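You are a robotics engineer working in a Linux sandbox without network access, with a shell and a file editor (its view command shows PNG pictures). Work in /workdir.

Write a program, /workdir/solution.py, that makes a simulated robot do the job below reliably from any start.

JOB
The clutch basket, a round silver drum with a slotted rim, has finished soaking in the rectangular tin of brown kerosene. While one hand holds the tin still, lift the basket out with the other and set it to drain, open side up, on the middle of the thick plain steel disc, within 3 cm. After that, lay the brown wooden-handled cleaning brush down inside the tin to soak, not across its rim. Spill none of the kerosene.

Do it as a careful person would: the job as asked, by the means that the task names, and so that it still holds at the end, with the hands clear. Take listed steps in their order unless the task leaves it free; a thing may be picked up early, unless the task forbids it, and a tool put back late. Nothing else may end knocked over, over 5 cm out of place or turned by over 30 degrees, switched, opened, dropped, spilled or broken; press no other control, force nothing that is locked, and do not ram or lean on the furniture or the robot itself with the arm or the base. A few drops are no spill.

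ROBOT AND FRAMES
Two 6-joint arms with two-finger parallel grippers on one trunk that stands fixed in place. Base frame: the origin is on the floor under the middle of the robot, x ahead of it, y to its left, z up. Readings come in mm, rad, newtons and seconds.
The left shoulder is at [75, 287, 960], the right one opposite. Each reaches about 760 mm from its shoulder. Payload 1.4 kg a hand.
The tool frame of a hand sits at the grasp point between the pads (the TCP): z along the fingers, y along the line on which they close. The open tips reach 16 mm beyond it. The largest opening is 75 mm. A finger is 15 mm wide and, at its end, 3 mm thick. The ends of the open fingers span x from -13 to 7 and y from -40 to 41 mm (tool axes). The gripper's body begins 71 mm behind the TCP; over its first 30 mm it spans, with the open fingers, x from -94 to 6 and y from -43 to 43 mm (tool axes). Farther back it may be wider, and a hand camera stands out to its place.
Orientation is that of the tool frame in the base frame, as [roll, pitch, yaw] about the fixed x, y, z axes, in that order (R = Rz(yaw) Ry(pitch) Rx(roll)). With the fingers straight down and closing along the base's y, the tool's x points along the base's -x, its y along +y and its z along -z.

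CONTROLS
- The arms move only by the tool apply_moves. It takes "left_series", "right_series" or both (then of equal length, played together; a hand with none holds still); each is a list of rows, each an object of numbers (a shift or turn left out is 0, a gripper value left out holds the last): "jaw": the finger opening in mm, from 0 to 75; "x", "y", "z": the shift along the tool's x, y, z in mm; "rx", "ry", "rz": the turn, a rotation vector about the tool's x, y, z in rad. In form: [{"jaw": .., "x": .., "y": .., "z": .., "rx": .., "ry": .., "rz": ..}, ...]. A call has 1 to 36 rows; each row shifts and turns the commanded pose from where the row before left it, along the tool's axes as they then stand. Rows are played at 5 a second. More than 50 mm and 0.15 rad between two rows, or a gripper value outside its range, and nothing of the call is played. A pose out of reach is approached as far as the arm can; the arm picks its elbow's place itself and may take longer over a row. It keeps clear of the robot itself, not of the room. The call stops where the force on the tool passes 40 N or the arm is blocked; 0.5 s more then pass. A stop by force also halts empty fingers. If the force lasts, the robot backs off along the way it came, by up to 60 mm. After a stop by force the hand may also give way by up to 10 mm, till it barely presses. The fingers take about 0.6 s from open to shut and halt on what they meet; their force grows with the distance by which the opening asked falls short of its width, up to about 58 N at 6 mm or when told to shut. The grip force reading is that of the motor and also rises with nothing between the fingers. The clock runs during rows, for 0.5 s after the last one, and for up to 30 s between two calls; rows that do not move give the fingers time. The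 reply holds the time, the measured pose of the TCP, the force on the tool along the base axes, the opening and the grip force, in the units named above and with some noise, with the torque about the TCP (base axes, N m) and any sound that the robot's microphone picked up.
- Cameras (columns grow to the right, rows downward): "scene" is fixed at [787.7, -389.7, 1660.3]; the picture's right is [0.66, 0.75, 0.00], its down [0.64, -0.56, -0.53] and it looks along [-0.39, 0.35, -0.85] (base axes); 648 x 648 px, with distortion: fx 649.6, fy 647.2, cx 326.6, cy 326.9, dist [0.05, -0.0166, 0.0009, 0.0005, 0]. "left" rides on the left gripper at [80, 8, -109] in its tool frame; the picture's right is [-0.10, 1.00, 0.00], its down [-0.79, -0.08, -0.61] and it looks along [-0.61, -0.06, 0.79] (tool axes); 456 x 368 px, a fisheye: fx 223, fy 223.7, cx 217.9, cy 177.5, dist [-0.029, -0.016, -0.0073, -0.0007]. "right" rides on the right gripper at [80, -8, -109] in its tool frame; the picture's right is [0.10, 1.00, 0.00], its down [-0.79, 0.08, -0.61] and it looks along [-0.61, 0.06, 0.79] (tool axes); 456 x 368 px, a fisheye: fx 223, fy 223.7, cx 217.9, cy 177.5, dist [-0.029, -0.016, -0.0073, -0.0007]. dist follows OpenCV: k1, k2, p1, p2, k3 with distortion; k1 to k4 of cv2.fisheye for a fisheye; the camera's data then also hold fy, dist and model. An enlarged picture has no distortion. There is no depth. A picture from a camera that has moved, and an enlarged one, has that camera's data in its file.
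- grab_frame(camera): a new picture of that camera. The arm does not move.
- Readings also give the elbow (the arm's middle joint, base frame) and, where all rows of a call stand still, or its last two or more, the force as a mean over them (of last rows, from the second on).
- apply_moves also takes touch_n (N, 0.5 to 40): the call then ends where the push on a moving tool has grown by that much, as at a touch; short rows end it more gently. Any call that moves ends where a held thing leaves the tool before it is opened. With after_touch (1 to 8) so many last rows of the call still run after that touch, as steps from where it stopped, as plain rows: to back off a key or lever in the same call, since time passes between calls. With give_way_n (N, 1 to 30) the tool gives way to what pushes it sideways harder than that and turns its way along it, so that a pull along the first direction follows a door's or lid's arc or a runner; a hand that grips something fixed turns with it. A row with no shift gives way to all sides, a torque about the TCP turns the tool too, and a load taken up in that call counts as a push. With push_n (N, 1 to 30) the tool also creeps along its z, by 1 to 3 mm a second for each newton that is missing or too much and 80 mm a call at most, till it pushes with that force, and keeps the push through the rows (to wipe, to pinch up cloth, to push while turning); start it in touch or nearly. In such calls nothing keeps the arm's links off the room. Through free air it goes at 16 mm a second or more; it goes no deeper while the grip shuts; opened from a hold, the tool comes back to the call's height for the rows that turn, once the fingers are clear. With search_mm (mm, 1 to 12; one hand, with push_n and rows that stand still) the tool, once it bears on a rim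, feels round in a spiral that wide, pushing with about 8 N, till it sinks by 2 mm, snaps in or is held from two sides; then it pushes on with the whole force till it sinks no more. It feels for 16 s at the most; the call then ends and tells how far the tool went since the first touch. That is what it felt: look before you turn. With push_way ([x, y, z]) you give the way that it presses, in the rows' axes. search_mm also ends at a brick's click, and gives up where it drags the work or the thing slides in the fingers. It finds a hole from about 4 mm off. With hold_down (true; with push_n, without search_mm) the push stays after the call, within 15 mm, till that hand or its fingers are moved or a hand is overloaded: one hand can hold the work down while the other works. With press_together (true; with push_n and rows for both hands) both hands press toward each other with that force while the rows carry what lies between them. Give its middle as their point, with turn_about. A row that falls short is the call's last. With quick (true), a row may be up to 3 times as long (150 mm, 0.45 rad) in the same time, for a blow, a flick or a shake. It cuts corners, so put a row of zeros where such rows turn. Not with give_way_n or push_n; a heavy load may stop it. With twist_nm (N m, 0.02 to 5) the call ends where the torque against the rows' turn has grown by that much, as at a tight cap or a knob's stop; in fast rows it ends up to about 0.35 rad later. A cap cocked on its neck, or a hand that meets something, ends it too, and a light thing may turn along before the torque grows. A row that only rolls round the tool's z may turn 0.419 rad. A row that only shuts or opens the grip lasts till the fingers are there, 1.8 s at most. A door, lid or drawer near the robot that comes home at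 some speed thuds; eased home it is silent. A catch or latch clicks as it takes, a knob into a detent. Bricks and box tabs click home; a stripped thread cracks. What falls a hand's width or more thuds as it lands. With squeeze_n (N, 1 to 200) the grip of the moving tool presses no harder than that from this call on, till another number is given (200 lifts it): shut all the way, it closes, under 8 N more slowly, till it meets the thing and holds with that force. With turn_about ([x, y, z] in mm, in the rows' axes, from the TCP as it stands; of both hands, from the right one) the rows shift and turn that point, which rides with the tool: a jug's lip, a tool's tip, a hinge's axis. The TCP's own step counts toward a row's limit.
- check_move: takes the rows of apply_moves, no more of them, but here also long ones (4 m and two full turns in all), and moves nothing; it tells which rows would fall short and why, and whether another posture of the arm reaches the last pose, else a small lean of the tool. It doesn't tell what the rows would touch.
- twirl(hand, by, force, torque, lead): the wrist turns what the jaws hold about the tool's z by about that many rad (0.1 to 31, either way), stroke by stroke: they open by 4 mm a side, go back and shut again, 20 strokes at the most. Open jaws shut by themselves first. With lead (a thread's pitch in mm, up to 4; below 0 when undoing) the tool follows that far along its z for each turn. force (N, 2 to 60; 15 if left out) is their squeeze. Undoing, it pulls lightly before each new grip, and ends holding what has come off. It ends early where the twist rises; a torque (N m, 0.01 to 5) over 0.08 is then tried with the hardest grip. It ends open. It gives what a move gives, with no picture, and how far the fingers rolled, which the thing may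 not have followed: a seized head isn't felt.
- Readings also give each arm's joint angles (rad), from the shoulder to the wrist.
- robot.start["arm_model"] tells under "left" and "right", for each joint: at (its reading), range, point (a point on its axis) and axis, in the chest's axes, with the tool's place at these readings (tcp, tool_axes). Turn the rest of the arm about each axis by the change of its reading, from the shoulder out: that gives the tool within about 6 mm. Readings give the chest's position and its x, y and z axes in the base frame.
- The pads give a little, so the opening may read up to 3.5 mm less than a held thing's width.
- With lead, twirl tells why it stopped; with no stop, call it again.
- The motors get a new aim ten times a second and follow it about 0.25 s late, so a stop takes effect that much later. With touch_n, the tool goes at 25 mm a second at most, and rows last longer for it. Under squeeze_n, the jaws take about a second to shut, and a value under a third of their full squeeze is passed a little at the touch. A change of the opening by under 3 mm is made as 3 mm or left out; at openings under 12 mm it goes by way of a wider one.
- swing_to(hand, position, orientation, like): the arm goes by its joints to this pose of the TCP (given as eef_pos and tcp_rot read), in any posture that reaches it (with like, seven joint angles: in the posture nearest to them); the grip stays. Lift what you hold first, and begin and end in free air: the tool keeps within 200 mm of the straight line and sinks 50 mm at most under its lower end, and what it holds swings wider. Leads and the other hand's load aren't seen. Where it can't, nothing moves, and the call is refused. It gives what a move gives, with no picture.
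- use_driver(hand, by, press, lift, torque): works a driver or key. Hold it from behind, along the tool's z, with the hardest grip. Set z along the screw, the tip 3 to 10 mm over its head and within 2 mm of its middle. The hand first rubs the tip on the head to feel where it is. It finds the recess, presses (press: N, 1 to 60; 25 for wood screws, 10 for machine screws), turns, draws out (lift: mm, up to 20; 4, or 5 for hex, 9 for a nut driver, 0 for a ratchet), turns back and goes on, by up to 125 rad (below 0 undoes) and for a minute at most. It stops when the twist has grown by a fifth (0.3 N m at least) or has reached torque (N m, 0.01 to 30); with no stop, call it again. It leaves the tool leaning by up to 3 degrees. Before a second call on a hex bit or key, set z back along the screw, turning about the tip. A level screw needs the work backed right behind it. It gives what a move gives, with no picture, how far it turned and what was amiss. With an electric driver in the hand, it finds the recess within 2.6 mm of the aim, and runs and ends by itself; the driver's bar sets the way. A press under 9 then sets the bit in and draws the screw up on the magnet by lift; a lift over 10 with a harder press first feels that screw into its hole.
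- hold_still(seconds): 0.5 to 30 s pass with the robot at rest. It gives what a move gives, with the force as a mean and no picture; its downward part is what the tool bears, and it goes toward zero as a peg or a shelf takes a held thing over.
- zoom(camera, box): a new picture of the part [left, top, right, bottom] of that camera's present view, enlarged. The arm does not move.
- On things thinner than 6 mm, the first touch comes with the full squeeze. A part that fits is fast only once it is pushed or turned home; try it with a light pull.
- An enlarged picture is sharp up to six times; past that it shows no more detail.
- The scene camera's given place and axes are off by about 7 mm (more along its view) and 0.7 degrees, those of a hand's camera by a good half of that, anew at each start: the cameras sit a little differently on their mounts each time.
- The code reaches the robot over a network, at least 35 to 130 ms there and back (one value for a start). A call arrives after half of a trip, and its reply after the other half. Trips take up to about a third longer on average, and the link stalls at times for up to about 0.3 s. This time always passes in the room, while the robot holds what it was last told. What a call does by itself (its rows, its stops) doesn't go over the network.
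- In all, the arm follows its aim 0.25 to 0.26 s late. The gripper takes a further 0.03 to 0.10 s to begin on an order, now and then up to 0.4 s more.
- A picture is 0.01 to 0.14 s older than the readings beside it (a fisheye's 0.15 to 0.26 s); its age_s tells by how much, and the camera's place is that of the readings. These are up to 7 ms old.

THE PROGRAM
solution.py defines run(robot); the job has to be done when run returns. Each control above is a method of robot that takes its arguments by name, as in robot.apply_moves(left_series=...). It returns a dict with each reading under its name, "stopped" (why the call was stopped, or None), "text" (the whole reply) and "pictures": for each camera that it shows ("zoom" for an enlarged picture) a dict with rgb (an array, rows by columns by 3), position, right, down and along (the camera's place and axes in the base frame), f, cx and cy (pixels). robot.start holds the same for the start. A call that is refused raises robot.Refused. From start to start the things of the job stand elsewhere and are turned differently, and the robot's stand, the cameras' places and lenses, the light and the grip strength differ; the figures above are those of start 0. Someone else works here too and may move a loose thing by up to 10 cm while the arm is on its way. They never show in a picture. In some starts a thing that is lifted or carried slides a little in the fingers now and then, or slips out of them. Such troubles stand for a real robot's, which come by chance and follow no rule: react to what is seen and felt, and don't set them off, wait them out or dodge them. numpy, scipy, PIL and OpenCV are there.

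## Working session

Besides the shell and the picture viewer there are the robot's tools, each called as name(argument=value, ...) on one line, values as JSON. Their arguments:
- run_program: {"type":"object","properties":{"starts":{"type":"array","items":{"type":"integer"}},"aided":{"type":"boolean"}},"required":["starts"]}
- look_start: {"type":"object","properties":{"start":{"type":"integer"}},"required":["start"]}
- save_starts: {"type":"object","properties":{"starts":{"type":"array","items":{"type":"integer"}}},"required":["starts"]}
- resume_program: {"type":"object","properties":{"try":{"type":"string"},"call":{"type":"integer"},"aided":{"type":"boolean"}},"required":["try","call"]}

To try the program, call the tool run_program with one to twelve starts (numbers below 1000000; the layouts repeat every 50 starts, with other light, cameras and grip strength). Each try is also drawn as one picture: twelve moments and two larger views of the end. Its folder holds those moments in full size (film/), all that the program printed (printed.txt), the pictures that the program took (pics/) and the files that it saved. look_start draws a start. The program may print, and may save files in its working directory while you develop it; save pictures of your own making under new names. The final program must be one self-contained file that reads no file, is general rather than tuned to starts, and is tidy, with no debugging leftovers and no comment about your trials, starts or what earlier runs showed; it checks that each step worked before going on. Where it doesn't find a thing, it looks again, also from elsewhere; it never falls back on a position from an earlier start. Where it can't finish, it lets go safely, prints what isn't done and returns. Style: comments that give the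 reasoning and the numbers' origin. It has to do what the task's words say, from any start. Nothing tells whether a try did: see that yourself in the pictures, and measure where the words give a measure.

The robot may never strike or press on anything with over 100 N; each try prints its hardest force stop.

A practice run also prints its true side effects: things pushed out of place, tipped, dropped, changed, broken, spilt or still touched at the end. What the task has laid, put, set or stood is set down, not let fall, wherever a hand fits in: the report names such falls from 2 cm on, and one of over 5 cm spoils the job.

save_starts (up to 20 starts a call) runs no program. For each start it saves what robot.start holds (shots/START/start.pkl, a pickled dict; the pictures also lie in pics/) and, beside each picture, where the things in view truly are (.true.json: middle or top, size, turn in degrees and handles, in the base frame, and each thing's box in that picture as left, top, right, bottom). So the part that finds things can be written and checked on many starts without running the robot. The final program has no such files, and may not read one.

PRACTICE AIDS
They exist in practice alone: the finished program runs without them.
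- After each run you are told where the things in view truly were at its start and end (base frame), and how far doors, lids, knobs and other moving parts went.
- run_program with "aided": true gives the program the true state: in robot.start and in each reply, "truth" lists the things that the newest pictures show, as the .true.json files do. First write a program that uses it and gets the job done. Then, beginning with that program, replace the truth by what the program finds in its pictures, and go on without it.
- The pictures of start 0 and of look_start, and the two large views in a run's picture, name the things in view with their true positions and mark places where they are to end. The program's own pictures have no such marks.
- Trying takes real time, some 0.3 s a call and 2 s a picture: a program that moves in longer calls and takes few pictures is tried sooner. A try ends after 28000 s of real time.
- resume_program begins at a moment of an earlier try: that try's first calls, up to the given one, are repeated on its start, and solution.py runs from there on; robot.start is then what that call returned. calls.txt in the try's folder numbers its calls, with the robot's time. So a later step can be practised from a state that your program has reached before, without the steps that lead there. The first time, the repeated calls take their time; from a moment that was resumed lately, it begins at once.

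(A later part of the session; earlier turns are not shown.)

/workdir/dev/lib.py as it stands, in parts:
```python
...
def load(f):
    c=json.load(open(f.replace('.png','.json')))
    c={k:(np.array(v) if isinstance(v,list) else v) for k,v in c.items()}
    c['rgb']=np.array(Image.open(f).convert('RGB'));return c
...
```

```bash
cd /workdir; cat src/20_vision.py
```

```text
# --------------------------------------------------------------------------------- seeing

RIDGE, BRIGHT, ANY = range(3)   # a thin bright line; an edge bright on its inner side; any edge
# Points on a thing's edges, their outward normals, the kind of edge, and whether it is seen
# always (0), only from behind (-1) or only from the front (1).
Shape = namedtuple("Shape", "points normals kinds facing")
Sighting = namedtuple("Sighting", "pose score seen")


def make_shape(rows):
    points, normals, kinds, facing = map(np.array, zip(*rows))
    return Shape(points.astype(float), normals.astype(float), kinds, facing)


def radial(degrees):
    return np.array([np.cos(np.radians(degrees)), np.sin(np.radians(degrees)), 0.0])


def tin_shape():
    rows, (a, b), corner = [], TIN_HALF, 9.0
    for sign in (-1, 1):
        rows += [((sign * a, y, 0), (sign, 0, 0), RIDGE, 0)
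                 for y in np.linspace(corner - b, b - corner, 25)]
        rows += [((x, sign * b, 0), (0, sign, 0), RIDGE, 0)
                 for x in np.linspace(corner - a, a - corner, 21)]
    for out in map(radial, (45, 135, 225, 315)):
        rows.append((np.sign(out) * (a - corner, b - corner, 0) + corner * out, out, RIDGE, 0))
    return make_shape(rows)


def basket_shape():
    """The tabs' tops. Only their far edges count: a near one has the tab's side behind it."""
    rows, (inner, outer) = [], TAB_RADII
    for angle in TAB_ANGLES:
        for out in map(radial, angle + np.array([-6, 0, 6])):
            rows += [(outer * out, out, BRIGHT, -1), (inner * out, -out, BRIGHT, -1)]
        for sign, z in itertools.product((-1, 1), (0, -2)):
            end = angle + 8.5 * sign
            rows.append((radial(end) * (inner + outer) / 2 + (0, 0, z), radial(end + 90 * sign),
                         BRIGHT, -1))
    # The dark bore in the hub tells the basket from the disc, which is as wide as its rim.
    rows += [(10.5 * out - (0, 0, 19), -out, BRIGHT, 0) for out in map(radial, range(0, 360, 30))]
    return make_shape(rows)


def disc_shape():
    return make_shape([(DISC_RADIUS * out, out, BRIGHT, 0) for out in map(radial, range(0, 360, 5))])


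def brush_shape():
    """Outline of handle and ferrule: the upper edge all round, the lower one where it shows."""
    half = np.r_[[[BRUSH_PROFILE[0, 0], 0]], BRUSH_PROFILE]
    rows = []
    for (a, b), side in itertools.product(zip(half, half[1:]), (-1, 1)):
        length = np.linalg.norm(b - a)
        out = np.array([a[1] - b[1], side * (b[0] - a[0]), 0]) / length
        count = int(length / 4) + 1
        for part in (np.arange(count) + 0.5) / count:
            x, y = a + (b - a) * part
            rows += [((x, side * y, 0), out, ANY, 0), ((x, side * y, -10), out, ANY, 1)]
    # The hanging hole fixes the place along the handle when the head is behind the fingers.
    rows += [(3 * out - (72, 0, 0), -out, BRIGHT, 0) for out in map(radial, range(0, 360, 45))]
    return make_shape(rows)


def joined(shape, other, pose):
    """One shape of two things, the second at this pose in the first one's frame."""
    moved = other._replace(points=place(pose, other.points), normals=other.normals @ pose[:3, :3].T)
    return Shape(*map(np.concatenate, zip(shape, moved)))


TIN, BASKET, DISC, BRUSH = tin_shape(), basket_shape(), disc_shape(), brush_shape()


class View:
    """A picture with its camera. A hand's camera is put where that hand truly is."""

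    def __init__(self, picture, hand=None):
        self.picture, self.hand = picture, hand
        self.camera = shift(*picture["position"])
        self.camera[:3, :3] = np.transpose([picture[k] for k in ("right", "down", "along")])
        self.tool = np.eye(4)
        rgb = picture["rgb"].astype(np.float32)
        # In logarithms an edge's strength does not depend on the light or the colour cast.
        self.colour = cv2.GaussianBlur(np.log(rgb + 20), (0, 0), 0.7)
        self.open = np.ones(rgb.shape[:2], np.uint8)
        if hand:
            self.tool = hand.pose
            self.camera = hand.pose @ inverse(hand.read) @ self.camera
            self.mask_gripper()
        self.open = cv2.erode(self.open, np.ones((7, 7)), borderValue=0)

    def mask_gripper(self):
        """Leave out the fisheye's black corners, the fingers and the gripper's body."""
        rows, columns = np.indices(self.open.shape)
        self.open[np.hypot(columns - self.picture["cx"], rows - self.picture["cy"])
                  > 0.99 * self.picture["f"]] = 0
        spheres = hand_spheres(self.hand.opening)
        finger = spheres[spheres[:, 2] > -70, :3]
        parts = [spheres[(spheres[:, 2] < -70) & (spheres[:, 0] < 10), :3]]
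        for side in (-1, 1):
            outer = finger[finger[:, 1] * side > 0]
            parts.append(np.r_[outer, outer * (1, 0, 1) + (0, side * self.hand.opening / 2, 0)])
        for part in parts:
            outline = cv2.convexHull(self.project(place(self.tool, part)).round().astype(np.int32))
            cv2.fillConvexPoly(self.open, outline, 0)

    def project(self, points):
        picture = self.picture
        x, y, z = np.moveaxis((points - self.camera[:3, 3]) @ self.camera[:3, :3], -1, 0)
        if picture.get("model") == "fisheye":
            radius = np.hypot(x, y) + 1e-9
            angle = np.minimum(np.arctan2(radius, z), 1.3)      # the polynomial folds back later
            scale = angle * np.polyval([*picture["dist"][::-1], 1], angle ** 2) / radius
            x, y = x * scale, y * scale
        else:
            x, y = x / np.maximum(z, 1), y / np.maximum(z, 1)
            k1, k2, p1, p2, k3 = picture.get("dist", np.zeros(5))
            square = np.minimum(x * x + y * y, 1.5)
            scale = np.polyval([k3, k2, k1, 1], square)
            x, y = (x * scale + 2 * p1 * x * y + p2 * (square + 2 * x * x),
                    y * scale + 2 * p2 * x * y + p1 * (square + 2 * y * y))
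        return np.stack([picture["f"] * x + picture["cx"],
                         picture.get("fy", picture["f"]) * y + picture["cy"]], -1)

    def shows(self, points, tin=None):
        """Which points are in the picture and hidden neither by the gripper nor by the tin."""
        shown = sample(self.open, self.project(points), cv2.BORDER_CONSTANT) > 0
        if tin is not None:
            # Follow the sight line up to the rim's height: it must not pass through a wall.
            sight = self.camera[:3, 3] - points
            part = np.clip((tin[2, 3] + 2 - points[..., 2]) / np.maximum(sight[..., 2], 1), 0, 1)
            inside = beside_tin(tin, points)[0] < 0
            for share in (0.33, 0.67, 1):
                level = beside_tin(tin, points + sight * (share * part)[..., None])[0]
                shown &= (part == 0) | np.where(inside, level < -3, level > 3)
        return shown


def sample(image, pixels, border=cv2.BORDER_REPLICATE):
    grid = np.float32(pixels).reshape(-1, pixels.shape[-2], 2)
    values = cv2.remap(image, grid, None, cv2.INTER_LINEAR, borderMode=border)
    return values.reshape(pixels.shape[:-1] + image.shape[2:])


def edge_responses(colour_at):
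    """Strength of each kind of edge, from the colours at offsets (px) along its normal."""
    def grey(colour):
        return (colour[..., 1] + colour[..., 2]) / 2    # kerosene is dark in green and blue
    change = colour_at(-1) - colour_at(1)
    step = grey(change)
    flanks = np.maximum(grey(colour_at(-2.5)), grey(colour_at(2.5)))
    # On the far side the rim is barely brighter than the wall; the step behind it helps there.
    ridge = 1.5 * (grey(colour_at(0)) - flanks) + 0.25 * np.abs(step)
    # Brown wood can be as bright as the grey bench: red against blue tells them apart.
    tinted = 0.6 * np.abs(step) + 1.5 * np.abs(change[..., 0] - change[..., 2])
    return ridge, step, tinted


def find_edges(view, pixels, across, kinds, reach):
    """Offset (px) and strength (0 to 1) of the best edge within reach across each point."""
    offsets = np.arange(-reach, reach + 0.1, 0.5)
    response = np.choose(kinds[:, None], edge_responses(
        lambda k: sample(view.colour, pixels[:, None] + (offsets + k)[:, None] * across[:, None])))
    response = response * np.exp(-0.5 * (offsets / (1.2 * reach)) ** 2)
    rows, peak = np.arange(len(pixels)), np.clip(response.argmax(1), 1, len(offsets) - 2)
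    a, b, c = (response[rows, peak + k] for k in (-1, 0, 1))
    fraction = np.clip((c - a) / np.maximum(2 * (2 * b - a - c), 1e-6), -1, 1)
    return offsets[peak] + 0.5 * fraction, np.clip(b / 0.3, 0, 1)


def spread(level=0.0, height=0.0, tilt=0.0, yaw=0.0):
    """How far a pose may be off (mm and degrees), as standard deviations of a nudge."""
    return np.maximum([level, level, height, *np.radians([tilt, tilt, yaw])], 1e-5)


def track(view, shape, guess, doubt, nudges, tin):
    """Pull a shape onto the picture's edges, looking less far in each round.

    The twelve unknowns are a nudge of the thing and one about the TCP for the hand's error;
    their doubts decide which of the two takes up what is seen.
    """
    tcp, score, seen = view.tool[:3, 3], 0.0, 0.0
    for reach in (12, 9, 6, 4, 3, 2, 2):
        pose = nudge(nudge(guess, nudges[:6], guess[:3, 3]), nudges[6:], tcp)
        points, normals = place(pose, shape.points), shape.normals @ pose[:3, :3].T
        sight = view.camera[:3, 3] - points
        front = (sight * normals).sum(1) / np.linalg.norm(sight, axis=1)
        turned_to_us = shape.facing * (front - 0.1) >= 0
        used = turned_to_us & view.shows(points, tin)
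        seen = used.sum() / turned_to_us.sum()
        if used.sum() < 12:
            return nudges, 0.0, 0.0
        points, normals = points[used], normals[used]
        pixels = view.project(points)
        slopes = np.stack([view.project(points + axis) - pixels for axis in np.eye(3)], -1)
        along = np.einsum("nij,nj->ni", slopes, np.cross(normals, pose[:3, 2]))
        across = along[:, ::-1] * (1, -1) / (np.linalg.norm(along, axis=1)[:, None] + 1e-9)
        gain = np.einsum("ni,nij->nj", across, slopes)
        outward = np.where((gain * normals).sum(1) < 0, -1, 1)[:, None]
        across, gain = across * outward, gain * outward
        offsets, strength = find_edges(view, pixels, across, shape.kinds[used], reach)
        jacobian = np.c_[gain, np.cross(points - pose[:3, 3], gain),
                         gain, np.cross(points - tcp, gain)] * doubt
        step = np.zeros(12)
        for _ in range(4):
            # Stray edges lose their weight; neighbouring points are not independent, hence / 3.
            misses = offsets - jacobian @ step
            weights = strength / (1 + (4 * misses / reach) ** 2) ** 2 / max(0.7, reach / 4) ** 2 / 3
            step = np.linalg.solve(jacobian.T @ (jacobian * weights[:, None]) + np.eye(12),
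                                   jacobian.T @ (weights * offsets) - nudges / doubt)
        nudges = nudges + step * doubt
        score = np.mean(strength * np.exp(-(offsets - jacobian @ step) ** 2))
    return nudges, score, seen


def fit(view, shape, guess, thing_doubt, hand_doubt=spread(), tin=None, tries=12):
    """Best of several tracks from scattered starts: the sighting, and the hand's true pose."""
    doubt = np.r_[thing_doubt, hand_doubt]
    scatter = np.random.default_rng(0).normal(size=(tries, 12)) * 0.7 * doubt
    scatter[0] = 0
    tracks = [track(view, shape, guess, doubt, start, tin) for start in scatter]
    nudges, score, seen = max(tracks, key=lambda found: found[1] * np.sqrt(found[2])
                              - 0.002 * np.sum((found[0] / doubt) ** 2))
    hand_error = nudge(np.eye(4), nudges[6:], view.tool[:3, 3])
    return (Sighting(nudge(guess, nudges[:6], guess[:3, 3]), score, seen),
            inverse(hand_error) @ view.tool)


def search(view, shape, height, yaws, area=WORK_AREA, tin=None, count=3):
    """Likeliest poses of a level thing with its top at this height, anywhere in the area.

    The picture is redrawn as seen from above on that level, where the outline has its true
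    size; its edges then vote for each place on a 2.5 mm grid and each yaw.
    """
    cell = 2.5
    margin = int(np.linalg.norm(shape.points, axis=1).max() / cell) + 2
    (x0, x1), (y0, y1) = area
    xs = x0 + cell * np.arange(-margin, (x1 - x0) // cell + margin, 0.5)
    ys = y0 + cell * np.arange(-margin, (y1 - y0) // cell + margin, 0.5)
    plane = np.stack([*np.meshgrid(xs, ys), np.full((len(ys), len(xs)), height)], -1)
    top = sample(view.colour, view.project(plane))
    shown = view.shows(plane[::2, ::2], tin)
    grid = np.moveaxis(np.indices(top.shape[:2], np.float32)[::-1], 0, -1)
    responses = [edge_responses(lambda k: sample(top, grid + np.float32(k * radial(angle)[:2])))
                 for angle in range(0, 360, 20)]
    votes = {}
    for way, kind in itertools.product(range(18), set(shape.kinds)):
        # Taking off the response along the edge keeps clutter from voting for everything.
        along = np.maximum(responses[(way + 4) % 18][kind], responses[(way + 14) % 18][kind])
        strength = np.clip((responses[way][kind] - np.maximum(along, 0)) / 0.25, 0, 1)
        strength = cv2.dilate(np.float32(strength), np.ones((5, 5)))[::2, ::2]
        votes[way, kind] = np.where(shown, strength, np.float32(0.25))
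    level = shape.points[:, 2] > -1
    rows, columns = np.subtract(shown.shape, 2 * margin)
    best, best_yaw = np.zeros((rows, columns), np.float32), np.zeros((rows, columns))
    for yaw in yaws:
        steps = np.rint(place(turn(z=yaw), shape.points[level]) / cell).astype(int) + margin
        normals = place(turn(z=yaw), shape.normals[level])
        ways = np.rint(np.degrees(np.arctan2(normals[:, 1], normals[:, 0])) / 20).astype(int) % 18
        total = sum(votes[way, kind][j:j + rows, i:i + columns]
                    for (i, j, _), way, kind in zip(steps, ways, shape.kinds[level]))
        best_yaw[total > best] = yaw
        best = np.maximum(best, total)
    poses = []
    for _ in range(count):
        j, i = np.unravel_index(best.argmax(), best.shape)
        poses.append(shift(x0 + i * cell, y0 + j * cell, height) @ turn(z=best_yaw[j, i]))
        cv2.circle(best, (int(i), int(j)), 8, 0, -1)
    return poses
```

```bash
cd /workdir; cat src/30_hand.py; cat dev/exp1.py
```

```text
# ----------------------------------------------------------------------------------- arms

class Interrupted(Exception):
    """A move was stopped: by force, by a blocked arm, or because the load left the fingers."""


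class Hand:
    """One arm with its gripper and camera. Poses going in and out are true poses.

    The motors' readings are some mm and degrees off; the camera measures that error (see
    correct), and the hand takes it into account. The soft joints trail their command by their
    friction and their load, so each joint is commanded that far ahead.
    """

    JOINTS = [0, 1, 3, 4, 5, 6]             # the third of the seven readings is not a joint
    # About 80 % of how far each joint trails in free motion: falling short is mended by one
    # more step the same way, while overshooting means crossing the whole dead band again.
    FRICTION = np.radians([0.15, 0.6, 0.35, 0.35, 0.28, 0.28])
    ELBOW_BENT = 0.7                        # rad; 14 mm short of the stretched arm at 0.24

    def __init__(self, robot, name):
        self.robot, self.name = robot, name
        self.side = 1 if name == "left" else -1
        start, model = robot.start, robot.start["arm_model"][name]
        chest = shift(*start["chest position"])
        chest[:3, :3] = np.transpose(start["chest axes"])
        self.model_angles = np.array(model["at"])[self.JOINTS]
        self.limits = np.array(model["range"])[self.JOINTS].T
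        self.pivots = place(chest, model["point"])[self.JOINTS]
        self.axes = (np.array(model["axis"]) @ chest[:3, :3].T)[self.JOINTS]
        tool = shift(*model["tcp"])
        tool[:3, :3] = Rotation.from_matrix(np.transpose(model["tool_axes"])).as_matrix()
        self.model_tool = chest @ tool
        self.offset = np.zeros(3)           # true minus read position, base axes
        self.twist = np.eye(4)              # true against read orientation, tool axes
        self.load = np.zeros(6)             # how far gravity holds each joint off its command
        self.take_readings(start)
        self.command, self.command_angles = self.read, self.angles

    def take_readings(self, reply):
        self.read = shift(*reply[self.name + "_eef_pos"])
        self.read[:3, :3] = Rotation.from_euler("xyz", reply[self.name + "_tcp_rot"]).as_matrix()
        self.opening = reply[self.name + "_opening"]
        seed = np.array(reply[self.name + "_joint angles"])[self.JOINTS]
        self.angles = self.solve(self.read, seed)[0]

    @property
    def pose(self):
        return shift(*self.offset) @ self.read @ self.twist

    def correct(self, true_pose):
        self.offset = true_pose[:3, 3] - self.read[:3, 3]
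        self.twist[:3, :3] = self.read[:3, :3].T @ true_pose[:3, :3]

    def as_read(self, pose):
        return shift(*-self.offset) @ pose @ self.twist.T

    def forward(self, angles):
        """Tool pose at these joint angles, and its Jacobian."""
        link, pivots, axes = np.eye(4), [], []
        for pivot, axis, angle in zip(self.pivots, self.axes, angles - self.model_angles):
            pivots.append(place(link, pivot))
            axes.append(link[:3, :3] @ axis)
            joint = spin(axis * angle)
            joint[:3, 3] = pivot - joint[:3, :3] @ pivot
            link = link @ joint
        tool = link @ self.model_tool
        return tool, np.c_[np.cross(axes, tool[:3, 3] - pivots), axes].T

    def solve(self, pose, angles):
        """Joint angles for a pose as read, by damped least squares, and whether they meet it."""
        weights = np.array([1, 1, 1, 200, 200, 200.0])      # a turn counts at the hand's length
        for _ in range(25):
            tool, jacobian = self.forward(angles)
            error = difference(tool, pose) * weights
            if np.linalg.norm(error) < 0.1:
                break
            jacobian = jacobian * weights[:, None]
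            step = np.linalg.solve(jacobian.T @ jacobian + 20 * np.eye(6), jacobian.T @ error)
            angles = np.clip(angles + step / max(1, np.abs(step).max() / 0.5), *self.limits)
        return angles, np.linalg.norm(error) < 1

    def reaches(self, *poses):
        """Whether the poses can be met with 6 degrees to spare in every joint."""
        angles = self.model_angles
        for pose in poses:
            angles, met = self.solve(self.as_read(pose), angles)
            spare = min((angles - self.limits[0]).min(), (self.limits[1] - angles).min())
            if not met or angles[2] < self.ELBOW_BENT or spare < np.radians(6):
                return False
        return True

    def play(self, rows, **options):
        reply = self.robot.apply_moves(**{self.name + "_series": rows}, **options)
        self.take_readings(reply)
        if reply["stopped"]:
            # Where the command stood at the stop is not told; the hand is near it.
            self.command, self.command_angles = self.read, self.angles
            raise Interrupted(reply["stopped"])

    def drive(self, goal, speed):
        """Take the command to a goal along a straight line, easing in and out."""
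        start, way = self.command, difference(self.command, goal)
        # Five rows a second; easing makes the middle rows 1.5 times the mean, hence 0.095 rad
        # to stay under the limit of 0.15.
        count = int(max(np.linalg.norm(way[:3]) * 5 / speed, np.linalg.norm(way[3:]) / 0.095)) + 1
        parts = np.arange(count + 1) / count
        poses = [between(start, goal, part) for part in parts ** 2 * (3 - 2 * parts)]
        rows = []
        for a, b in zip(poses, poses[1:]):
            step = difference(a, b).reshape(2, 3) @ a[:3, :3]
            rows.append(dict(zip(("x", "y", "z", "rx", "ry", "rz"), map(float, step.ravel()))))
        rows.append({"x": 0.0})             # a still row lets the arm catch up before it is read
        for first in range(0, len(rows), 36):
            self.play(rows[first:first + 36])
        self.command = goal

    def step_to(self, pose, speed, learn=True):
        """One move, with each joint commanded ahead by its friction and load."""
        goal, before = self.as_read(pose), self.angles
        near = before
        for part in (0.25, 0.5, 0.75):
            near = self.solve(between(self.read, goal, part), near)[0]
        angles = self.solve(goal, near)[0]
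        way = np.clip((angles - near) / np.radians(0.03), -1, 1)
        aim = angles + self.load + way * self.FRICTION
        self.drive(self.forward(aim)[0], speed)
        self.command_angles = aim
        if learn:
            lag = aim - self.angles
            self.load = np.clip(self.load, lag - self.FRICTION, lag + self.FRICTION)

    def move(self, pose, speed=140, within=None):
        """Go to a pose in free air; with `within` (mm), go on stepping till it is that close."""
        for _ in range(4):
            self.step_to(pose, speed)
            miss = difference(self.pose, pose)
            if within is None or np.linalg.norm(miss * [1, 1, 1, 100, 100, 100]) < within:
                break

    def jaws(self, opening, **options):
        self.play([{"jaw": float(opening)}, {"x": 0.0}], **options)

    def holds(self, width):
        """Whether the shut fingers stand on something this wide; the pads give up to 3.5 mm."""
        return width[0] - 3.5 < self.opening < width[1] + 3


def hand_spheres(opening):
    """The hand as spheres (x, y, z, radius) in the tool frame, for planning round the tin.

    The fingers are wedges: 3 mm thick at the tip and, as the hand camera shows them, 25 mm
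    at the root. The camera is a 25 mm cube on a rod from the wrist.
    """
    spheres = []
    for z, back, thickness in ((14, -13, 3), (-5, -20, 6), (-25, -35, 11), (-46, -55, 18),
                               (-67, -75, 25)):
        for x, y in itertools.product(np.linspace(back, 6, 4), (-1, 1)):
            spheres.append((x, y * (opening / 2 + thickness), z, 0))
    for x, y, z in itertools.product((-94, -44, 6), (-43, -20, 0, 20, 43), (-71, -86, -101)):
        spheres.append((x, y, z, 0))
    spheres += [(-44, 0, z, 36) for z in (-130, -170, -210)]
    spheres += [(x, 0, -109 - (80 - x) / 3, 8) for x in (0, 20, 40, 60)] + [(80, 0, -109, 22)]
    return np.array(spheres, float)


def room_round(tool, opening, tin):
    """Least gap between the hand and the tin's walls."""
    spheres = hand_spheres(opening)
    return (tin_gap(tin, place(tool, spheres[:, :3])) - spheres[:, 3]).min()


def tip_depth(axes, opening):
    """How far the lowest corner of the fingertips (16 mm beyond the TCP) lies below the TCP."""
    corners = list(itertools.product((-13, 7), (-opening / 2, opening / 2), (16,)))
    return -(np.array(corners) @ axes[2, :3]).min()

np.set_printoptions(precision=1,suppress=True,linewidth=170)
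LOG=open('log.txt','w')
def note(*a): print(*a,file=LOG,flush=True)
def run(robot):
    T={t['name'].split()[-1]:t for t in robot.start['truth']}
    tin=shift(*T['tin']['centre'][:2],835);basket=shift(*T['basket']['centre'][:2],807);disc=shift(*T['disc']['centre'][:2],786)
    L,R=Hand(robot,'left'),Hand(robot,'right')
    both=joined(TIN,BASKET,inverse(tin)@basket)
    def view(h):
        r=robot.grab_frame(camera=h.name);view.truth={t['name'].split()[-1]:t for t in r['truth']}
        return View(r['pictures'][h.name],h)
    def cal(h,first=False):
        s,p=fit(view(h),both,tin,spread(),spread(10,6,3,3) if first else spread(3,3,1,1),tin=tin)
        note(h.name,'cal',f'{s.score:.2f} {s.seen:.2f}',difference(h.pose,p)*[1,1,1,57,57,57]);h.correct(p)
    def mv(h,p,**k):
        h.move(p,**k);note(h.name,'to',p[:3,3],'miss',difference(p,h.pose)*[1,1,1,57,57,57],'load',np.degrees(h.load),'open',h.opening)
    tilt=[t for t in range(10,50,2) if L.reaches(tin@shift(-20,105,60)@pointing(0,t))][0]
    g=tin@shift(-20,105.3,-10)@pointing(0,tilt)
    L.jaws(40);mv(L,raised(g,80));cal(L,True);mv(L,raised(g,35),within=2);cal(L);mv(L,g,speed=60,within=2);cal(L)
    L.jaws(0,squeeze_n=20);note('tin grip',L.opening,difference(g,L.pose));cal(L)
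    ang=-105
    for tilt in range(26,64,2):
        ax=pointing(ang+90,tilt);g=basket@shift(*(radial(ang)*59.2))@shift(z=tip_depth(ax,0)-21)@ax
        if R.reaches(g,raised(g,100)):break
    note('tilt',tilt)
    R.jaws(30);mv(R,raised(g,100));cal(R,True);mv(R,raised(g,50),within=2);cal(R);mv(R,g,speed=60,within=2);cal(R)
    free=R.load.copy()
    for d in (3,6,9):
        R.step_to(raised(g,-d),40,learn=False);note('press',d,difference(g,R.pose))
    R.load=free;R.step_to(raised(g,-1),40,learn=False);note('back',difference(g,R.pose))
    R.jaws(0,squeeze_n=200);note('grip',R.opening,difference(g,R.pose));cal(R)
    held=inverse(R.pose)@basket
    def inhand():
        v=view(R);s,_=fit(v,BASKET,R.pose@held,spread(4,6,5,3),tin=tin)
        note('  in hand',f'{s.score:.2f} {s.seen:.2f}',difference(R.pose@held,s.pose)*[1,1,1,57,57,57],s.pose[:3,3],round(slant(s.pose),1),view.truth.get('basket'))
    for h in (10,25,50,75,105):
        mv(R,shift(0,-min(h/4,12),h)@g,speed=60,within=3);inhand()
    robot.grab_frame(camera='scene')
    robot.hold_still(seconds=2)
    b=disc@turn(z=0)@shift(z=43)
    mv(R,between(R.pose,raised(b,85)@inverse(held),.6),within=3);inhand()
    mv(R,raised(b,60)@inverse(held),within=3);inhand()
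    mv(R,raised(b,15)@inverse(held),speed=60,within=3);inhand()
    for d in (0,5,10,15):
        R.step_to(raised(b,-d)@inverse(held),40,learn=False);note('press',d,(R.pose@held)[:3,3])
    R.load=free;R.step_to(b@inverse(held),40,learn=False);note('free',(R.pose@held)[:3,3]);inhand()
    R.jaws(30);note('open',(R.pose@held)[:3,3])
    mv(R,raised(R.pose,70));view(R)
    L.jaws(40);mv(L,raised(L.pose,60));view(L)
    mv(R,shift(300,-300,980)@pointing(0,0));robot.grab_frame(camera='scene')
    br=shift(*T['brush']['centre'][:2],760)@turn(z=T['brush']['yaw'])
    ax=pointing(0,26);g=br@shift(-30,0,tip_depth(ax,0)+1)@ax
    L.jaws(46);mv(L,raised(g,110));view(L);mv(L,raised(g,50),within=2);view(L);mv(L,g,speed=60,within=2);view(L)
    free=L.load.copy()
    for d in (3,6,9,12):
        L.step_to(raised(g,-d),40,learn=False);note('press',d,difference(g,L.pose))
    L.load=free;L.step_to(g,40,learn=False)
    L.jaws(0,squeeze_n=40);note('grip',L.opening,difference(g,L.pose));view(L)
    held=inverse(L.pose)@br
    mv(L,raised(g,30),within=3);view(L);note(view.truth.get('brush'))
    mv(L,raised(g,100));view(L)
    p=tin@shift(-15,18,-72)@turn(z=-57)@inverse(held)
    mv(L,raised(p,100),within=3);view(L);note(view.truth.get('brush'));robot.grab_frame(camera='scene')
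    mv(L,raised(p,10),speed=60,within=3);view(L);note(view.truth.get('brush'))
    for d in (0,4,8,12):
        L.step_to(raised(p,-d),40,learn=False);note('press',d,difference(p,L.pose))
    view(L);note(view.truth.get('brush'))
    L.jaws(34);mv(L,raised(L.pose,100),speed=80);view(L);note(view.truth.get('brush'))
    mv(L,shift(300,300,980)@pointing(0,0));robot.grab_frame(camera='scene')
```

```bash
cd /workdir; cat dev/lib.py dev/t_scene.py dev/mont.py; cat dev/plan2.py; ls runs/007_start4 runs/007_start4/pics | head -120; cat runs/007_start4/log.txt | cut -c1-220
```

```text
import sys,pickle,time,json,glob,os
from PIL import Image
exec(''.join(open(f'/workdir/src/{f}.py').read() for f in('10_geometry','20_vision','30_hand')))
np.set_printoptions(precision=1,suppress=True,linewidth=170)
def load(f):
    c=json.load(open(f.replace('.png','.json')))
    c={k:(np.array(v) if isinstance(v,list) else v) for k,v in c.items()}
    c['rgb']=np.array(Image.open(f).convert('RGB'));return c
def draw(v,shape,pose,im=None,col=(0,255,0),k=1):
    im=cv2.resize(v.picture['rgb'],None,fx=k,fy=k,interpolation=cv2.INTER_CUBIC) if im is None else im
    for p in (v.project(place(pose,shape.points))+.5)*k-.5: cv2.circle(im,(int(round(p[0])),int(round(p[1]))),0,col,-1)
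    return im
from lib import *
for s in map(int,sys.argv[1:]):
    st=pickle.load(open(f'shots/{s}/start.pkl','rb'));T={t['name'].split()[-1]:t for t in json.load(open(f'shots/{s}/pics/000_scene.true.json'))['things']}
    v=View(st['pictures']['scene']);out=[];tin=None;t0=time.time()
    for n,shape,z,yaws in(('tin',TIN,835,range(-90,90,3)),('basket',BASKET,807,range(-15,15,5)),('disc',DISC,786,[0]),('brush',BRUSH,772,range(0,360,4))):
        area=WORK_AREA if n!='basket' else [(c-40,c+40) for c in tin[:2,3]]
        S=[fit(v,shape,p,spread(3,3,.7,2),tin=tin,tries=2)[0] for p in search(v,shape,z,yaws,area,tin=tin,count=4)]
        S.sort(key=lambda s:-s.score*s.seen**.5);b=S[0]
        if n=='tin':tin=b.pose
        other=max([x.score*x.seen**.5 for x in S if apart(x.pose,b.pose)>15]+[0])
        e=b.pose[:2,3]-T[n]['centre'][:2];dy=(heading(b.pose)-(T[n]['yaw'] if n=='brush' else 0)+180)%360-180
        out.append(f"{n[:2]} {b.score*b.seen**.5:.2f}/{other:.2f} {e[0]:3.0f},{e[1]:3.0f}"+(f" {dy:4.1f}" if n!='disc' else ''))
    print(f'{s:2d}',' | '.join(out),f'{time.time()-t0:.0f}s',flush=True)
import sys
from PIL import Image
out,cols,size=sys.argv[1],int(sys.argv[2]),int(sys.argv[3]);fs=sys.argv[4:]
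ims=[Image.open(f).convert('RGB') for f in fs]
ims=[i.resize((size,int(size*i.height/i.width)),Image.LANCZOS) for i in ims]
h=max(i.height for i in ims)
M=Image.new('RGB',(size*cols,h*((len(ims)+cols-1)//cols)))
for k,i in enumerate(ims): M.paste(i,(size*(k%cols),h*(k//cols)))
M.save(out)
import sys,pickle,time,json
exec(''.join(open(f'src/{f}.py').read() for f in('10_geometry','20_vision','30_hand')))
np.set_printoptions(precision=1,suppress=True,linewidth=170)
class Rb: start=pickle.load(open('shots/0/start.pkl','rb'))
L,R=Hand(Rb,'left'),Hand(Rb,'right')
hard=np.array([(x,s*w,0) for x,w in BRUSH_PROFILE for s in(-1,1)]);soft=np.array([(114,36,0),(114,-36,0),(122,15,0),(122,-15,0)])
for az in range(-45,-85,-5):
    best=max((min(-beside_tin(np.eye(4),place(shift(dx,dy)@turn(z=az),hard))[0].max()-6,-beside_tin(np.eye(4),place(shift(dx,dy)@turn(z=az),soft))[0].max()),dx,dy) for dx in range(-30,20) for dy in range(-10,30))
    print(az,best)
for x,y in ((510,-30),(560,-30),(560,20),(610,-30),(610,20),(610,70)):
    tin=shift(x,y,835)
    for az in(-50,-58,-66,-74):
      o=[]
      for s in(-62,-45,-30,-15,0):
        for tilt in range(6,64,2):
            ax=pointing(az,tilt);br=shift(x,y,763)@turn(z=az)@shift(-14)
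            g=br@shift(s,0,tip_depth(ax,0))@pointing(0,tilt)
            if L.reaches(g,raised(g,90)):
                sp=hand_spheres(32);d=np.array([tin_gap(tin,place(raised(g,h),sp[:,:3]))-sp[:,3] for h in(0,15,30,45,60)]).min(0)
                o.append((s,tilt,round(d.min()),tuple(int(v) for v in sp[d.argmin(),:3])));break
      print(x,y,az,*o)
runs/007_start4:
calls.txt
film
film.png
log.txt
pics
printed.txt
solution.py

runs/007_start4/pics:
000_left.json
000_left.png
000_right.json
000_right.png
000_scene.json
000_scene.png
003_left.json
003_left.png
008_left.json
008_left.png
010_left.json
010_left.png
013_left.json
013_left.png
016_right.json
016_right.png
021_right.json
021_right.png
027_right.json
027_right.png
034_right.json
034_right.png
040_right.json
040_right.png
045_right.json
045_right.png
049_right.json
049_right.png
051_right.json
051_right.png
056_right.json
056_right.png
057_scene.json
057_scene.png
060_right.json
060_right.png
065_right.json
065_right.png
068_right.json
068_right.png
075_right.json
075_right.png
079_right.json
079_right.png
082_left.json
082_left.png
085_scene.json
085_scene.png
088_left.json
088_left.png
090_left.json
090_left.png
093_left.json
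093_left.png
101_left.json
101_left.png
104_left.json
104_left.png
107_left.json
107_left.png
113_left.json
113_left.png
114_scene.json
114_scene.png
116_left.json
116_left.png
122_left.json
122_left.png
126_left.json
126_left.png
128_scene.json
128_scene.png
left to [490.  175.3 905. ] miss [-0.4 -0.8  0.6 -0.2 -0.2  0.2] load [-0.1  0.3 -0.4  0.   0.1 -0.2] open 39.9
left cal 0.60 0.86 [-3.5 -0.2 -1.6  0.6  0.3 -0.6]
left to [490.  175.3 860. ] miss [-0.3 -0.8 -0.3  0.   0.1 -0.1] load [-0.2 -0.1  0.2 -0.1  0.1 -0.2] open 39.9
left cal 0.69 0.42 [ 0.8  1.3 -1.   0.1  0.4  0.1]
left to [490.  175.3 825. ] miss [ 0.7  0.1 -0.1 -0.1 -0.3 -0. ] load [-0.2  0.   0.2 -0.1  0.1 -0.2] open 39.9
left cal 0.61 0.42 [ 1.8  0.8  0.7 -0.3  0.   0. ]
tin grip 3.3 [ 1.1 -3.7 -2.1 -0.   0.   0. ]
left cal 0.75 0.41 [ 0.6 -0.6 -0.4 -0.3  0.1 -0.2]
tilt 30
right to [494.7  12.8 903.4] miss [-0.7 -0.8 -0.6 -0.2  0.4  0. ] load [0.1 0.  0.  0.  0.2 0. ] open 30.0
right cal 0.60 0.83 [ 0.8  2.  -6.1  0.4 -2.5 -2.4]
right to [494.7  12.8 853.4] miss [ 0.3 -0.5 -1.6 -0.4  0.4 -0. ] load [-0.1  0.6 -0.2  0.1 -0.3 -0.2] open 30.0
right cal 0.74 0.38 [ 1.   0.7  0.5  0.1  0.8 -0. ]
right to [494.7  12.8 803.4] miss [ 1.4  0.   0.6  0.  -0.  -0. ] load [-0.  -0.4 -0.1 -0.   0.  -0.2] open 30.0
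right cal 0.59 0.39 [ 0.7 -1.   1.  -0.4  0.7  0. ]
press 3 [ 0.5 -1.3 -2.9 -0.   0.   0. ]
press 6 [ 0.5 -0.9 -7.9  0.  -0.   0. ]
press 9 [ 0.2 -0.6 -7.1 -0.  -0.   0. ]
back [ 0.9  0.1 -0.6  0.   0.   0. ]
grip 5.4 [ 1.4  1.9 -0.2  0.  -0.   0. ]
right cal 0.53 0.21 [-0.4  1.1 -0.3  0.2  0.2  0.1]
right to [494.7  10.3 813.4] miss [-4.9 -4.8 -2.8 -1.2  1.3  0.2] load [-0.  -1.9 -0.6 -1.7  1.   0.1] open 5.4
  in hand 0.77 0.38 [ 0.4 -0.6 -0.3 -1.   0.4  0. ] [504.5  59.2 812.3] 3.3 {'name': 'clutch basket', 'centre': [502.0, 59.0, 789.0], 'size': [134.0, 134.0, 43.0], 'yaw': -90.0, 'tilt': 3, 'foot_top_z': [763.0, 815.0]}
right to [494.7   6.6 828.4] miss [-0.2 -2.3  1.3 -0.2  0.1 -0.2] load [-0.2 -2.6 -1.7 -3.  -0.1  1. ] open 5.4
  in hand 0.62 0.70 [ 0.6 -0.4 -1.1 -0.6 -0.  -0.1] [509.7  58.1 831.8] 1.4 {'name': 'clutch basket', 'centre': [507.0, 58.0, 809.0], 'size': [134.0, 134.0, 43.0], 'yaw': -91.0, 'tilt': 2, 'foot_top_z': [785.0, 834.0]}
right to [494.7   0.8 853.4] miss [-0.4  0.1  1.4  0.1 -0.   0. ] load [-0.2 -3.2 -2.  -3.  -0.1  1. ] open 5.4
  in hand 0.48 0.70 [ 0.4 -0.9 -1.5 -0.8  0.1 -0.2] [509.2  54.2 856.9] 1.4 {'name': 'clutch basket', 'centre': [506.0, 54.0, 833.0], 'size': [134.0, 134.0, 43.0], 'yaw': -90.0, 'tilt': 2, 'foot_top_z': [809.0, 857.0]}
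right to [494.7   0.8 878.4] miss [-1.5 -1.1  0.2  0.1 -0.   0. ] load [-0.2 -3.2 -3.3 -2.3 -0.1  1. ] open 5.4
  in hand 0.49 0.70 [ 0.7 -0.3 -1.7 -0.7  0.3 -0.1] [508.4  53.6 880.5] 1.2 {'name': 'clutch basket', 'centre': [505.0, 54.0, 857.0], 'size': [134.0, 134.0, 43.0], 'yaw': -90.0, 'tilt': 2, 'foot_top_z': [834.0, 881.0]}
right to [494.7   0.8 908.4] miss [ 0.4 -0.   1.5  0.   0.1 -0. ] load [-0.2 -2.  -2.1 -3.5 -0.   1. ] open 5.4
  in hand 0.43 0.69 [ 1.2  0.4 -2.  -0.4 -0.   0.3] [510.8  55.3 911.4] 1.0 {'name': 'clutch basket', 'centre': [507.0, 55.0, 889.0], 'size': [134.0, 134.0, 43.0], 'yaw': -90.0, 'tilt': 2, 'foot_top_z': [866.0, 913.0]}
right to [ 407.9 -131.8  909.9] miss [ 1.1 -1.4  0.4 -0.5  0.  -0.2] load [-0.2 -2.3 -1.5 -4.  -0.5  1. ] open 5.4
  in hand 0.46 0.70 [ 1.  -0.2 -1.5 -0.6 -0.5 -0.1] [424.6 -79.2 912.2] 1.4 {'name': 'clutch basket', 'centre': [422.0, -80.0, 891.0], 'size': [134.0, 134.0, 43.0], 'yaw': -91.0, 'tilt': 2, 'foot_top_z': [866.0, 915.0]}
right to [ 349.7 -220.2  884.9] miss [ 0.6 -0.3 -0.9  0.  -0.4 -0.1] load [-0.2 -1.5 -1.8 -4.  -1.2  0.9] open 5.4
  in hand 0.38 0.68 [-0.3 -0.6 -0.4 -1.7 -0.2  0.1] [ 364.4 -166.9  887.8] 1.8 {'name': 'clutch basket', 'centre': [363.0, -169.0, 866.0], 'size': [134.0, 134.0, 43.0], 'yaw': -91.0, 'tilt': 1, 'foot_top_z': [843.0, 889.
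right to [ 349.7 -220.2  839.9] miss [-1.   0.3 -1.3  0.1  0.4  0.1] load [-0.1 -1.4 -1.5 -4.  -0.9  0.9] open 5.4
  in hand 0.51 0.70 [ 0.5  0.8  0.7 -3.5  0.  -0.7] [ 363.4 -164.9  843.4] 3.5 {'name': 'clutch basket', 'centre': [362.0, -168.0, 820.0], 'size': [134.0, 134.0, 43.0], 'yaw': -91.0, 'tilt': 1, 'foot_top_z': [796.0, 844.
press 0 [ 367.3 -165.9  830.4]
press 5 [ 368.8 -164.1  829.7]
press 10 [ 369.9 -164.1  829.1]
press 15 [ 375.  -163.3  829.3]
free [ 368.1 -166.5  829.8]
  in hand 0.56 0.69 [ 0.9 -0.4 -1.1 -0.   1.2 -0.4] [ 369.  -166.9  828.7] 0.2 {'name': 'clutch basket', 'centre': [368.0, -168.0, 809.0], 'size': [134.0, 134.0, 43.0], 'yaw': -91.0, 'tilt': 1, 'foot_top_z': [786.0, 831.
open [ 364.4 -167.2  828.6]
right to [ 349.8 -221.4  894.9] miss [-1.  -0.1  1.1  0.1 -0.3  0.1] load [-0.  -0.4 -0.4  0.   0.  -0.2] open 30.3
left to [492.5 174.8 881.3] miss [-1.2  1.8 -3.5  0.1  0.4  0.1] load [-0.1 -0.1 -0.4  0.2  0.1 -0.2] open 40.2
right to [ 300. -300.  980.] miss [-0.9  0.9  1.2 -0.2 -0.1 -0.1] load [-0.3 -0.  -0.4  0.  -0.1 -0.5] open 30.3
left to [474.2 309.1 888.4] miss [ 1.6  1.9  1.1  0.1 -0.3  0.2] load [-0.1 -0.1 -0.2  0.2  0.  -0.2] open 46.2
left to [474.2 309.1 828.4] miss [ 1.   0.3  0.5 -0.1 -0.2 -0.1] load [-0.  -0.1 -0.1  0.2  0.  -0.2] open 46.2
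left to [474.2 309.1 778.4] miss [ 0.3  0.3  1.2  0.  -0.2 -0. ] load [-0.   0.1 -0.1  0.2  0.  -0.1] open 46.2
press 3 [ 0.4 -0.1 -1.5  0.  -0.  -0. ]
press 6 [ 0.4  0.  -1.7  0.  -0.  -0. ]
press 9 [ 0.4  0.8 -2.1 -0.  -0.  -0. ]
press 12 [ 0.4  0.6 -2.4  0.  -0.  -0. ]
grip 20.4 [-0.1 -0.7 -0.3 -0.   0.  -0. ]
left to [474.2 309.1 808.4] miss [-0.8  0.6  0.9  0.2  0.1  0. ] load [-0.  -0.6 -0.1 -0.3  0.  -0.1] open 20.4
{'name': 'cleaning brush', 'centre': [503.0, 305.0, 798.0], 'size': [172.0, 57.0, 17.0], 'yaw': -5.0, 'tilt': 1, 'foot_top_z': [788.0, 809.0]}
left to [474.2 309.1 878.4] miss [-2.5 -0.1 -0.5 -0.   0.3  0. ] load [-0.  -0.6 -0.4 -0.3  0.  -0.1] open 20.4
left to [478.1 112.8 881.2] miss [-0.1 -0.1 -1.9 -0.   0.3 -0. ] load [-0.  -0.2 -0.4 -0.3 -0.4 -0.1] open 20.4
{'name': 'cleaning brush', 'centre': [495.0, 90.0, 868.0], 'size': [172.0, 57.0, 17.0], 'yaw': -56.0, 'tilt': 1, 'foot_top_z': [858.0, 878.0]}
left to [478.1 112.8 791.2] miss [-0.4 -0.7  2.6 -0.1 -0.2 -0.2] load [-0.   0.3 -0.4 -0.3 -0.3 -0.1] open 20.7
{'name': 'cleaning brush', 'centre': [495.0, 90.0, 784.0], 'size': [172.0, 57.0, 17.0], 'yaw': -56.0, 'tilt': 1, 'foot_top_z': [773.0, 794.0]}
press 0 [-0.5 -0.6  1.2 -0.   0.  -0. ]
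press 4 [-0.6 -0.6  0.3 -0.   0.  -0. ]
press 8 [-0.3 -0.1 -0.1 -0.   0.  -0. ]
press 12 [-0.5 -1.  -0.2 -0.   0.  -0. ]
{'name': 'cleaning brush', 'centre': [495.0, 89.0, 772.0], 'size': [172.0, 57.0, 17.0], 'yaw': -56.0, 'tilt': 1, 'foot_top_z': [761.0, 782.0]}
left to [478.7 112.3 882.4] miss [ 0.7 -0.3 -2.6 -0.   0.3 -0. ] load [-0.  -0.2 -0.4 -0.3 -0.3 -0.1] open 33.6
{'name': 'cleaning brush', 'centre': [494.0, 88.0, 780.0], 'size': [172.0, 57.0, 17.0], 'yaw': -57.0, 'tilt': 7, 'foot_top_z': [761.0, 799.0]}
left to [300. 300. 980.] miss [ 2.1 -1.8  2.7 -0.5 -1.  -0.4] load [-0.1 -0.2 -0.1 -0.   0.2  0.2] open 33.6
```

View /workdir/start0/pics/000_scene.png

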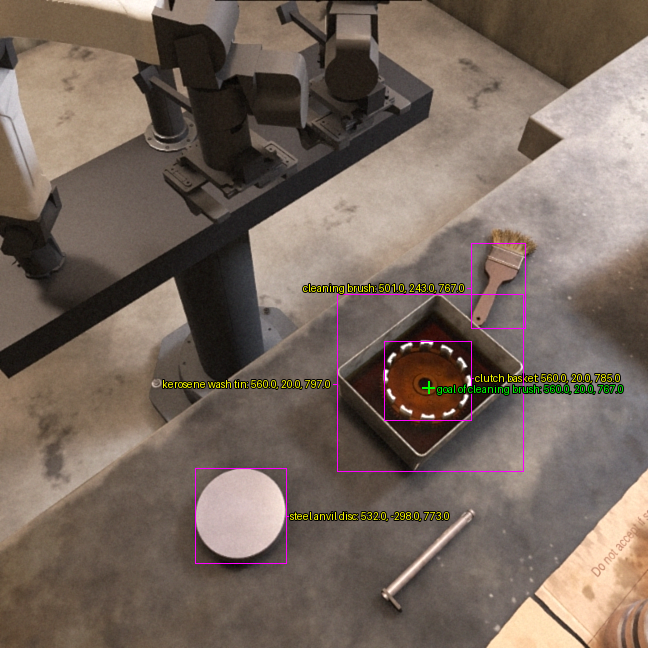

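```bash
cd /workdir; P=runs/007_start4/pics; python3 dev/mont.py dev/a.png 4 456 $P/000_left.png $P/088_left.png $P/090_left.png $P/101_left.png $P/113_left.png $P/122_left.png $P/126_left.png $P/082_left.png $P/060_right.png $P/065_right.png $P/068_right.png $P/079_right.png; cat $P/088_left.json | head -c 900; head -c 1500 runs/007_start4/calls.txt
python3 - <<'E'
import pickle,numpy as np
for s in range(40):
    st=pickle.load(open(f'/workdir/shots/{s}/start.pkl','rb'))
    l,r=np.round(st['left_eef_pos']),np.round(st['right_eef_pos'])
    if abs(l-[255,100,1026]).max()>25 or abs(r-[255,-100,1026]).max()>25: print(s,l,np.round(st['left_tcp_rot'],1),r,np.round(st['right_tcp_rot'],1),st['chest position'])
E
```

```text
{"position": [356.8, 328.4, 952.6], "right": [0.1749, 0.9837, 0.0401], "down": [0.4129, -0.1103, 0.904], "along": [0.8938, -0.1416, -0.4255], "f": 223.0, "cx": 217.9, "cy": 177.5, "fy": 223.7, "dist": [-0.029, -0.016, -0.0073, -0.0007], "model": "fisheye", "age_s": 0.203}1 1.2 s apply_moves
2 3.8 s apply_moves
3 3.8 s grab_frame
4 5.1 s apply_moves
5 6.1 s apply_moves
6 7.1 s apply_moves
7 7.1 s grab_frame
8 8.8 s apply_moves
9 8.8 s grab_frame
10 12.8 s apply_moves
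11 12.9 s grab_frame
12 14.3 s apply_moves
13 17.5 s apply_moves
14 17.6 s grab_frame
15 18.8 s apply_moves
16 19.8 s apply_moves
17 20.8 s apply_moves
18 20.9 s grab_frame
19 22.7 s apply_moves
20 23.7 s apply_moves
21 24.7 s apply_moves
22 25.6 s apply_moves
23 25.7 s grab_frame
24 26.8 s apply_moves
25 27.9 s apply_moves
26 28.9 s apply_moves
27 30.3 s apply_moves
28 31.4 s apply_moves
29 31.5 s grab_frame
30 32.6 s apply_moves
31 33.5 s apply_moves
32 34.5 s apply_moves
33 35.5 s apply_moves
34 35.5 s grab_frame
35 36.8 s apply_moves
36 37.8 s apply_moves
37 38.7 s apply_moves
38 39.7 s apply_moves
39 39.8 s grab_frame
40 41.2 s apply_moves
41 42.2 s apply_moves
42 42.3 s grab_frame
43 43.7 s apply_moves
44 43.8 s grab_frame
45 45.2 s apply_moves
46 46.2 s apply_moves
47 47.2 s apply_moves
48 47.2 s grab_frame
49 47.4 s grab_frame
50 49.9 s hold_still
51 51.9 s apply_moves
52 52.0 s grab_frame
53 53.6 s apply_moves
54 54.6 s apply_moves
55 55.6 s apply_moves
56 55.6 s grab_frame
57 57.3 s apply_moves
58 58.3 s apply_moves
59 58.3 s grab_frame
60 59.6 s apply_moves
61 60.6 s apply_moves
62 61.5 s apply_moves
63 62.5 s apply_moves
64 64.1 s apply_moves
65 64.2 s grab_frame
66 65.4 s apply_moves
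67 66.8 s apply_moves
68 66.9 s grab_frame
69 68.2 s apply_moves
70 69.6 s apply_move2 [ 252.  104. 1026.] [-3.1 -0.  -3.1] [ 297. -148. 1026.] [-3.1 -0.  -3.1] [0.1, 0.1, 960.0]
4 [ 280.  181. 1026.] [-3.1 -0.   3.1] [ 398. -300.  885.] [ 3.1  0.  -3.1] [-0.0, 0.1, 960.1]
5 [ 298.  149. 1027.] [-3.1  0.   3.1] [ 251. -108. 1026.] [-3.1  0.  -3.1] [-0.1, -0.1, 960.0]
6 [ 255.   96. 1028.] [-3.1  0.   3.1] [ 284. -174. 1026.] [ 3.1  0.  -3.1] [-0.0, -0.1, 960.0]
7 [ 297.  149. 1026.] [-3.1 -0.   3.1] [ 248. -116. 1026.] [-3.1  0.  -3.1] [-0.1, -0.0, 960.0]
9 [ 257.   95. 1026.] [3.1 0.  3.1] [ 301. -145. 1027.] [-3.1  0.  -3.1] [0.1, -0.0, 960.2]
10 [ 288.  170. 1027.] [3.1 0.  3.1] [ 258.  -85. 1026.] [ 3.1 -0.  -3.1] [-0.1, 0.1, 960.0]
11 [ 279.  184. 1026.] [3.1 0.  3.1] [ 260.  -81. 1026.] [ 3.1 -0.  -3.1] [0.1, 0.1, 960.0]
13 [ 291.  161. 1026.] [-3.1 -0.   3.1] [ 399. -303.  885.] [-3.1  0.  -3.1] [0.1, 0.0, 960.0]
15 [ 259.   83. 1027.] [-3.1 -0.   3.1] [ 287. -165. 1027.] [ 3.1 -0.  -3.1] [-0.1, 0.0, 960.0]
16 [ 293.  157. 1027.] [-3.1  0.   3.1] [ 257.  -96. 1026.] [ 3.1  0.  -3.1] [0.1, 0.1, 960.0]
17 [ 287.  171. 1026.] [3.1 0.  3.1] [ 260.  -78. 1026.] [ 3.1 -0.  -3.1] [-0.0, -0.1, 960.2]
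18 [ 296.  153. 1027.] [-3.1  0.   3.1] [ 295. -163. 1030.] [ 3.1  0.  -3.1] [-0.1, 0.1, 960.0]
19 [ 252.  102. 1026.] [-3.1 -0.   3.1] [ 300. -153. 1030.] [3.1 0.  3.1] [0.2, -0.1, 960.0]
20 [ 259.   90. 1026.] [-3.1  0.   3.1] [ 299. -149. 1026.] [-3.1  0.  -3.1] [-0.1, 0.1, 960.1]
24 [ 316.  241. 1026.] [ 3.1  0.  -3.1] [ 266.  -78. 1026.] [ 3.1  0.  -3.1] [0.2, 0.2, 960.0]
25 [ 257.   95. 1026.] [3.1 0.  3.1] [ 278. -184. 1026.] [-3.1 -0.  -3.1] [0.1, 0.0, 959.9]
26 [ 257.   95. 1027.] [3.1 0.  3.1] [ 300. -148. 1027.] [ 3.1  0.  -3.1] [-0.1, 0.1, 960.0]
27 [ 249.  110. 1026.] [-3.1 -0.   3.1] [ 295. -160. 1030.] [-3.1  0.  -3.1] [-0.1, -0.0, 959.9]
28 [ 304.  301. 1025.] [ 3.1 -0.   3.1] [ 284. -174. 1026.] [3.1 0.  3.1] [-0.0, -0.2, 960.1]
29 [ 294.  156. 1026.] [-3.1 -0.   3.1] [ 261.  -78. 1027.] [ 3.1  0.  -3.1] [-0.2, -0.1, 959.8]
30 [ 250.  108. 1027.] [-3.1 -0.   3.1] [ 297. -158. 1029.] [ 3.1  0.  -3.1] [-0.1, -0.0, 960.0]
32 [ 300.  146. 1026.] [-3.1 -0.  -3.1] [ 250. -111. 1026.] [-3.1  0.  -3.1] [-0.3, -0.1, 960.0]
33 [ 293.  158. 1027.] [-3.1  0.   3.1] [ 256. -103. 1025.] [3.1 0.  3.1] [0.1, -0.1, 960.0]
34 [ 295.  149. 1026.] [-3.1 -0.   3.1] [ 251. -105. 1026.] [ 3.1 -0.  -3.1] [-0.2, 0.0, 960.0]
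37 [ 301.  146. 1027.] [3.1 0.  3.1] [ 259.  -83. 1027.] [ 3.1 -0.  -3.1] [-0.1, 0.0, 960.0]
38 [ 283.  177. 1026.] [ 3.1 -0.   3.1] [ 397. -300.  884.] [-3.1  0.  -3.1] [0.1, 0.0, 960.1]
```

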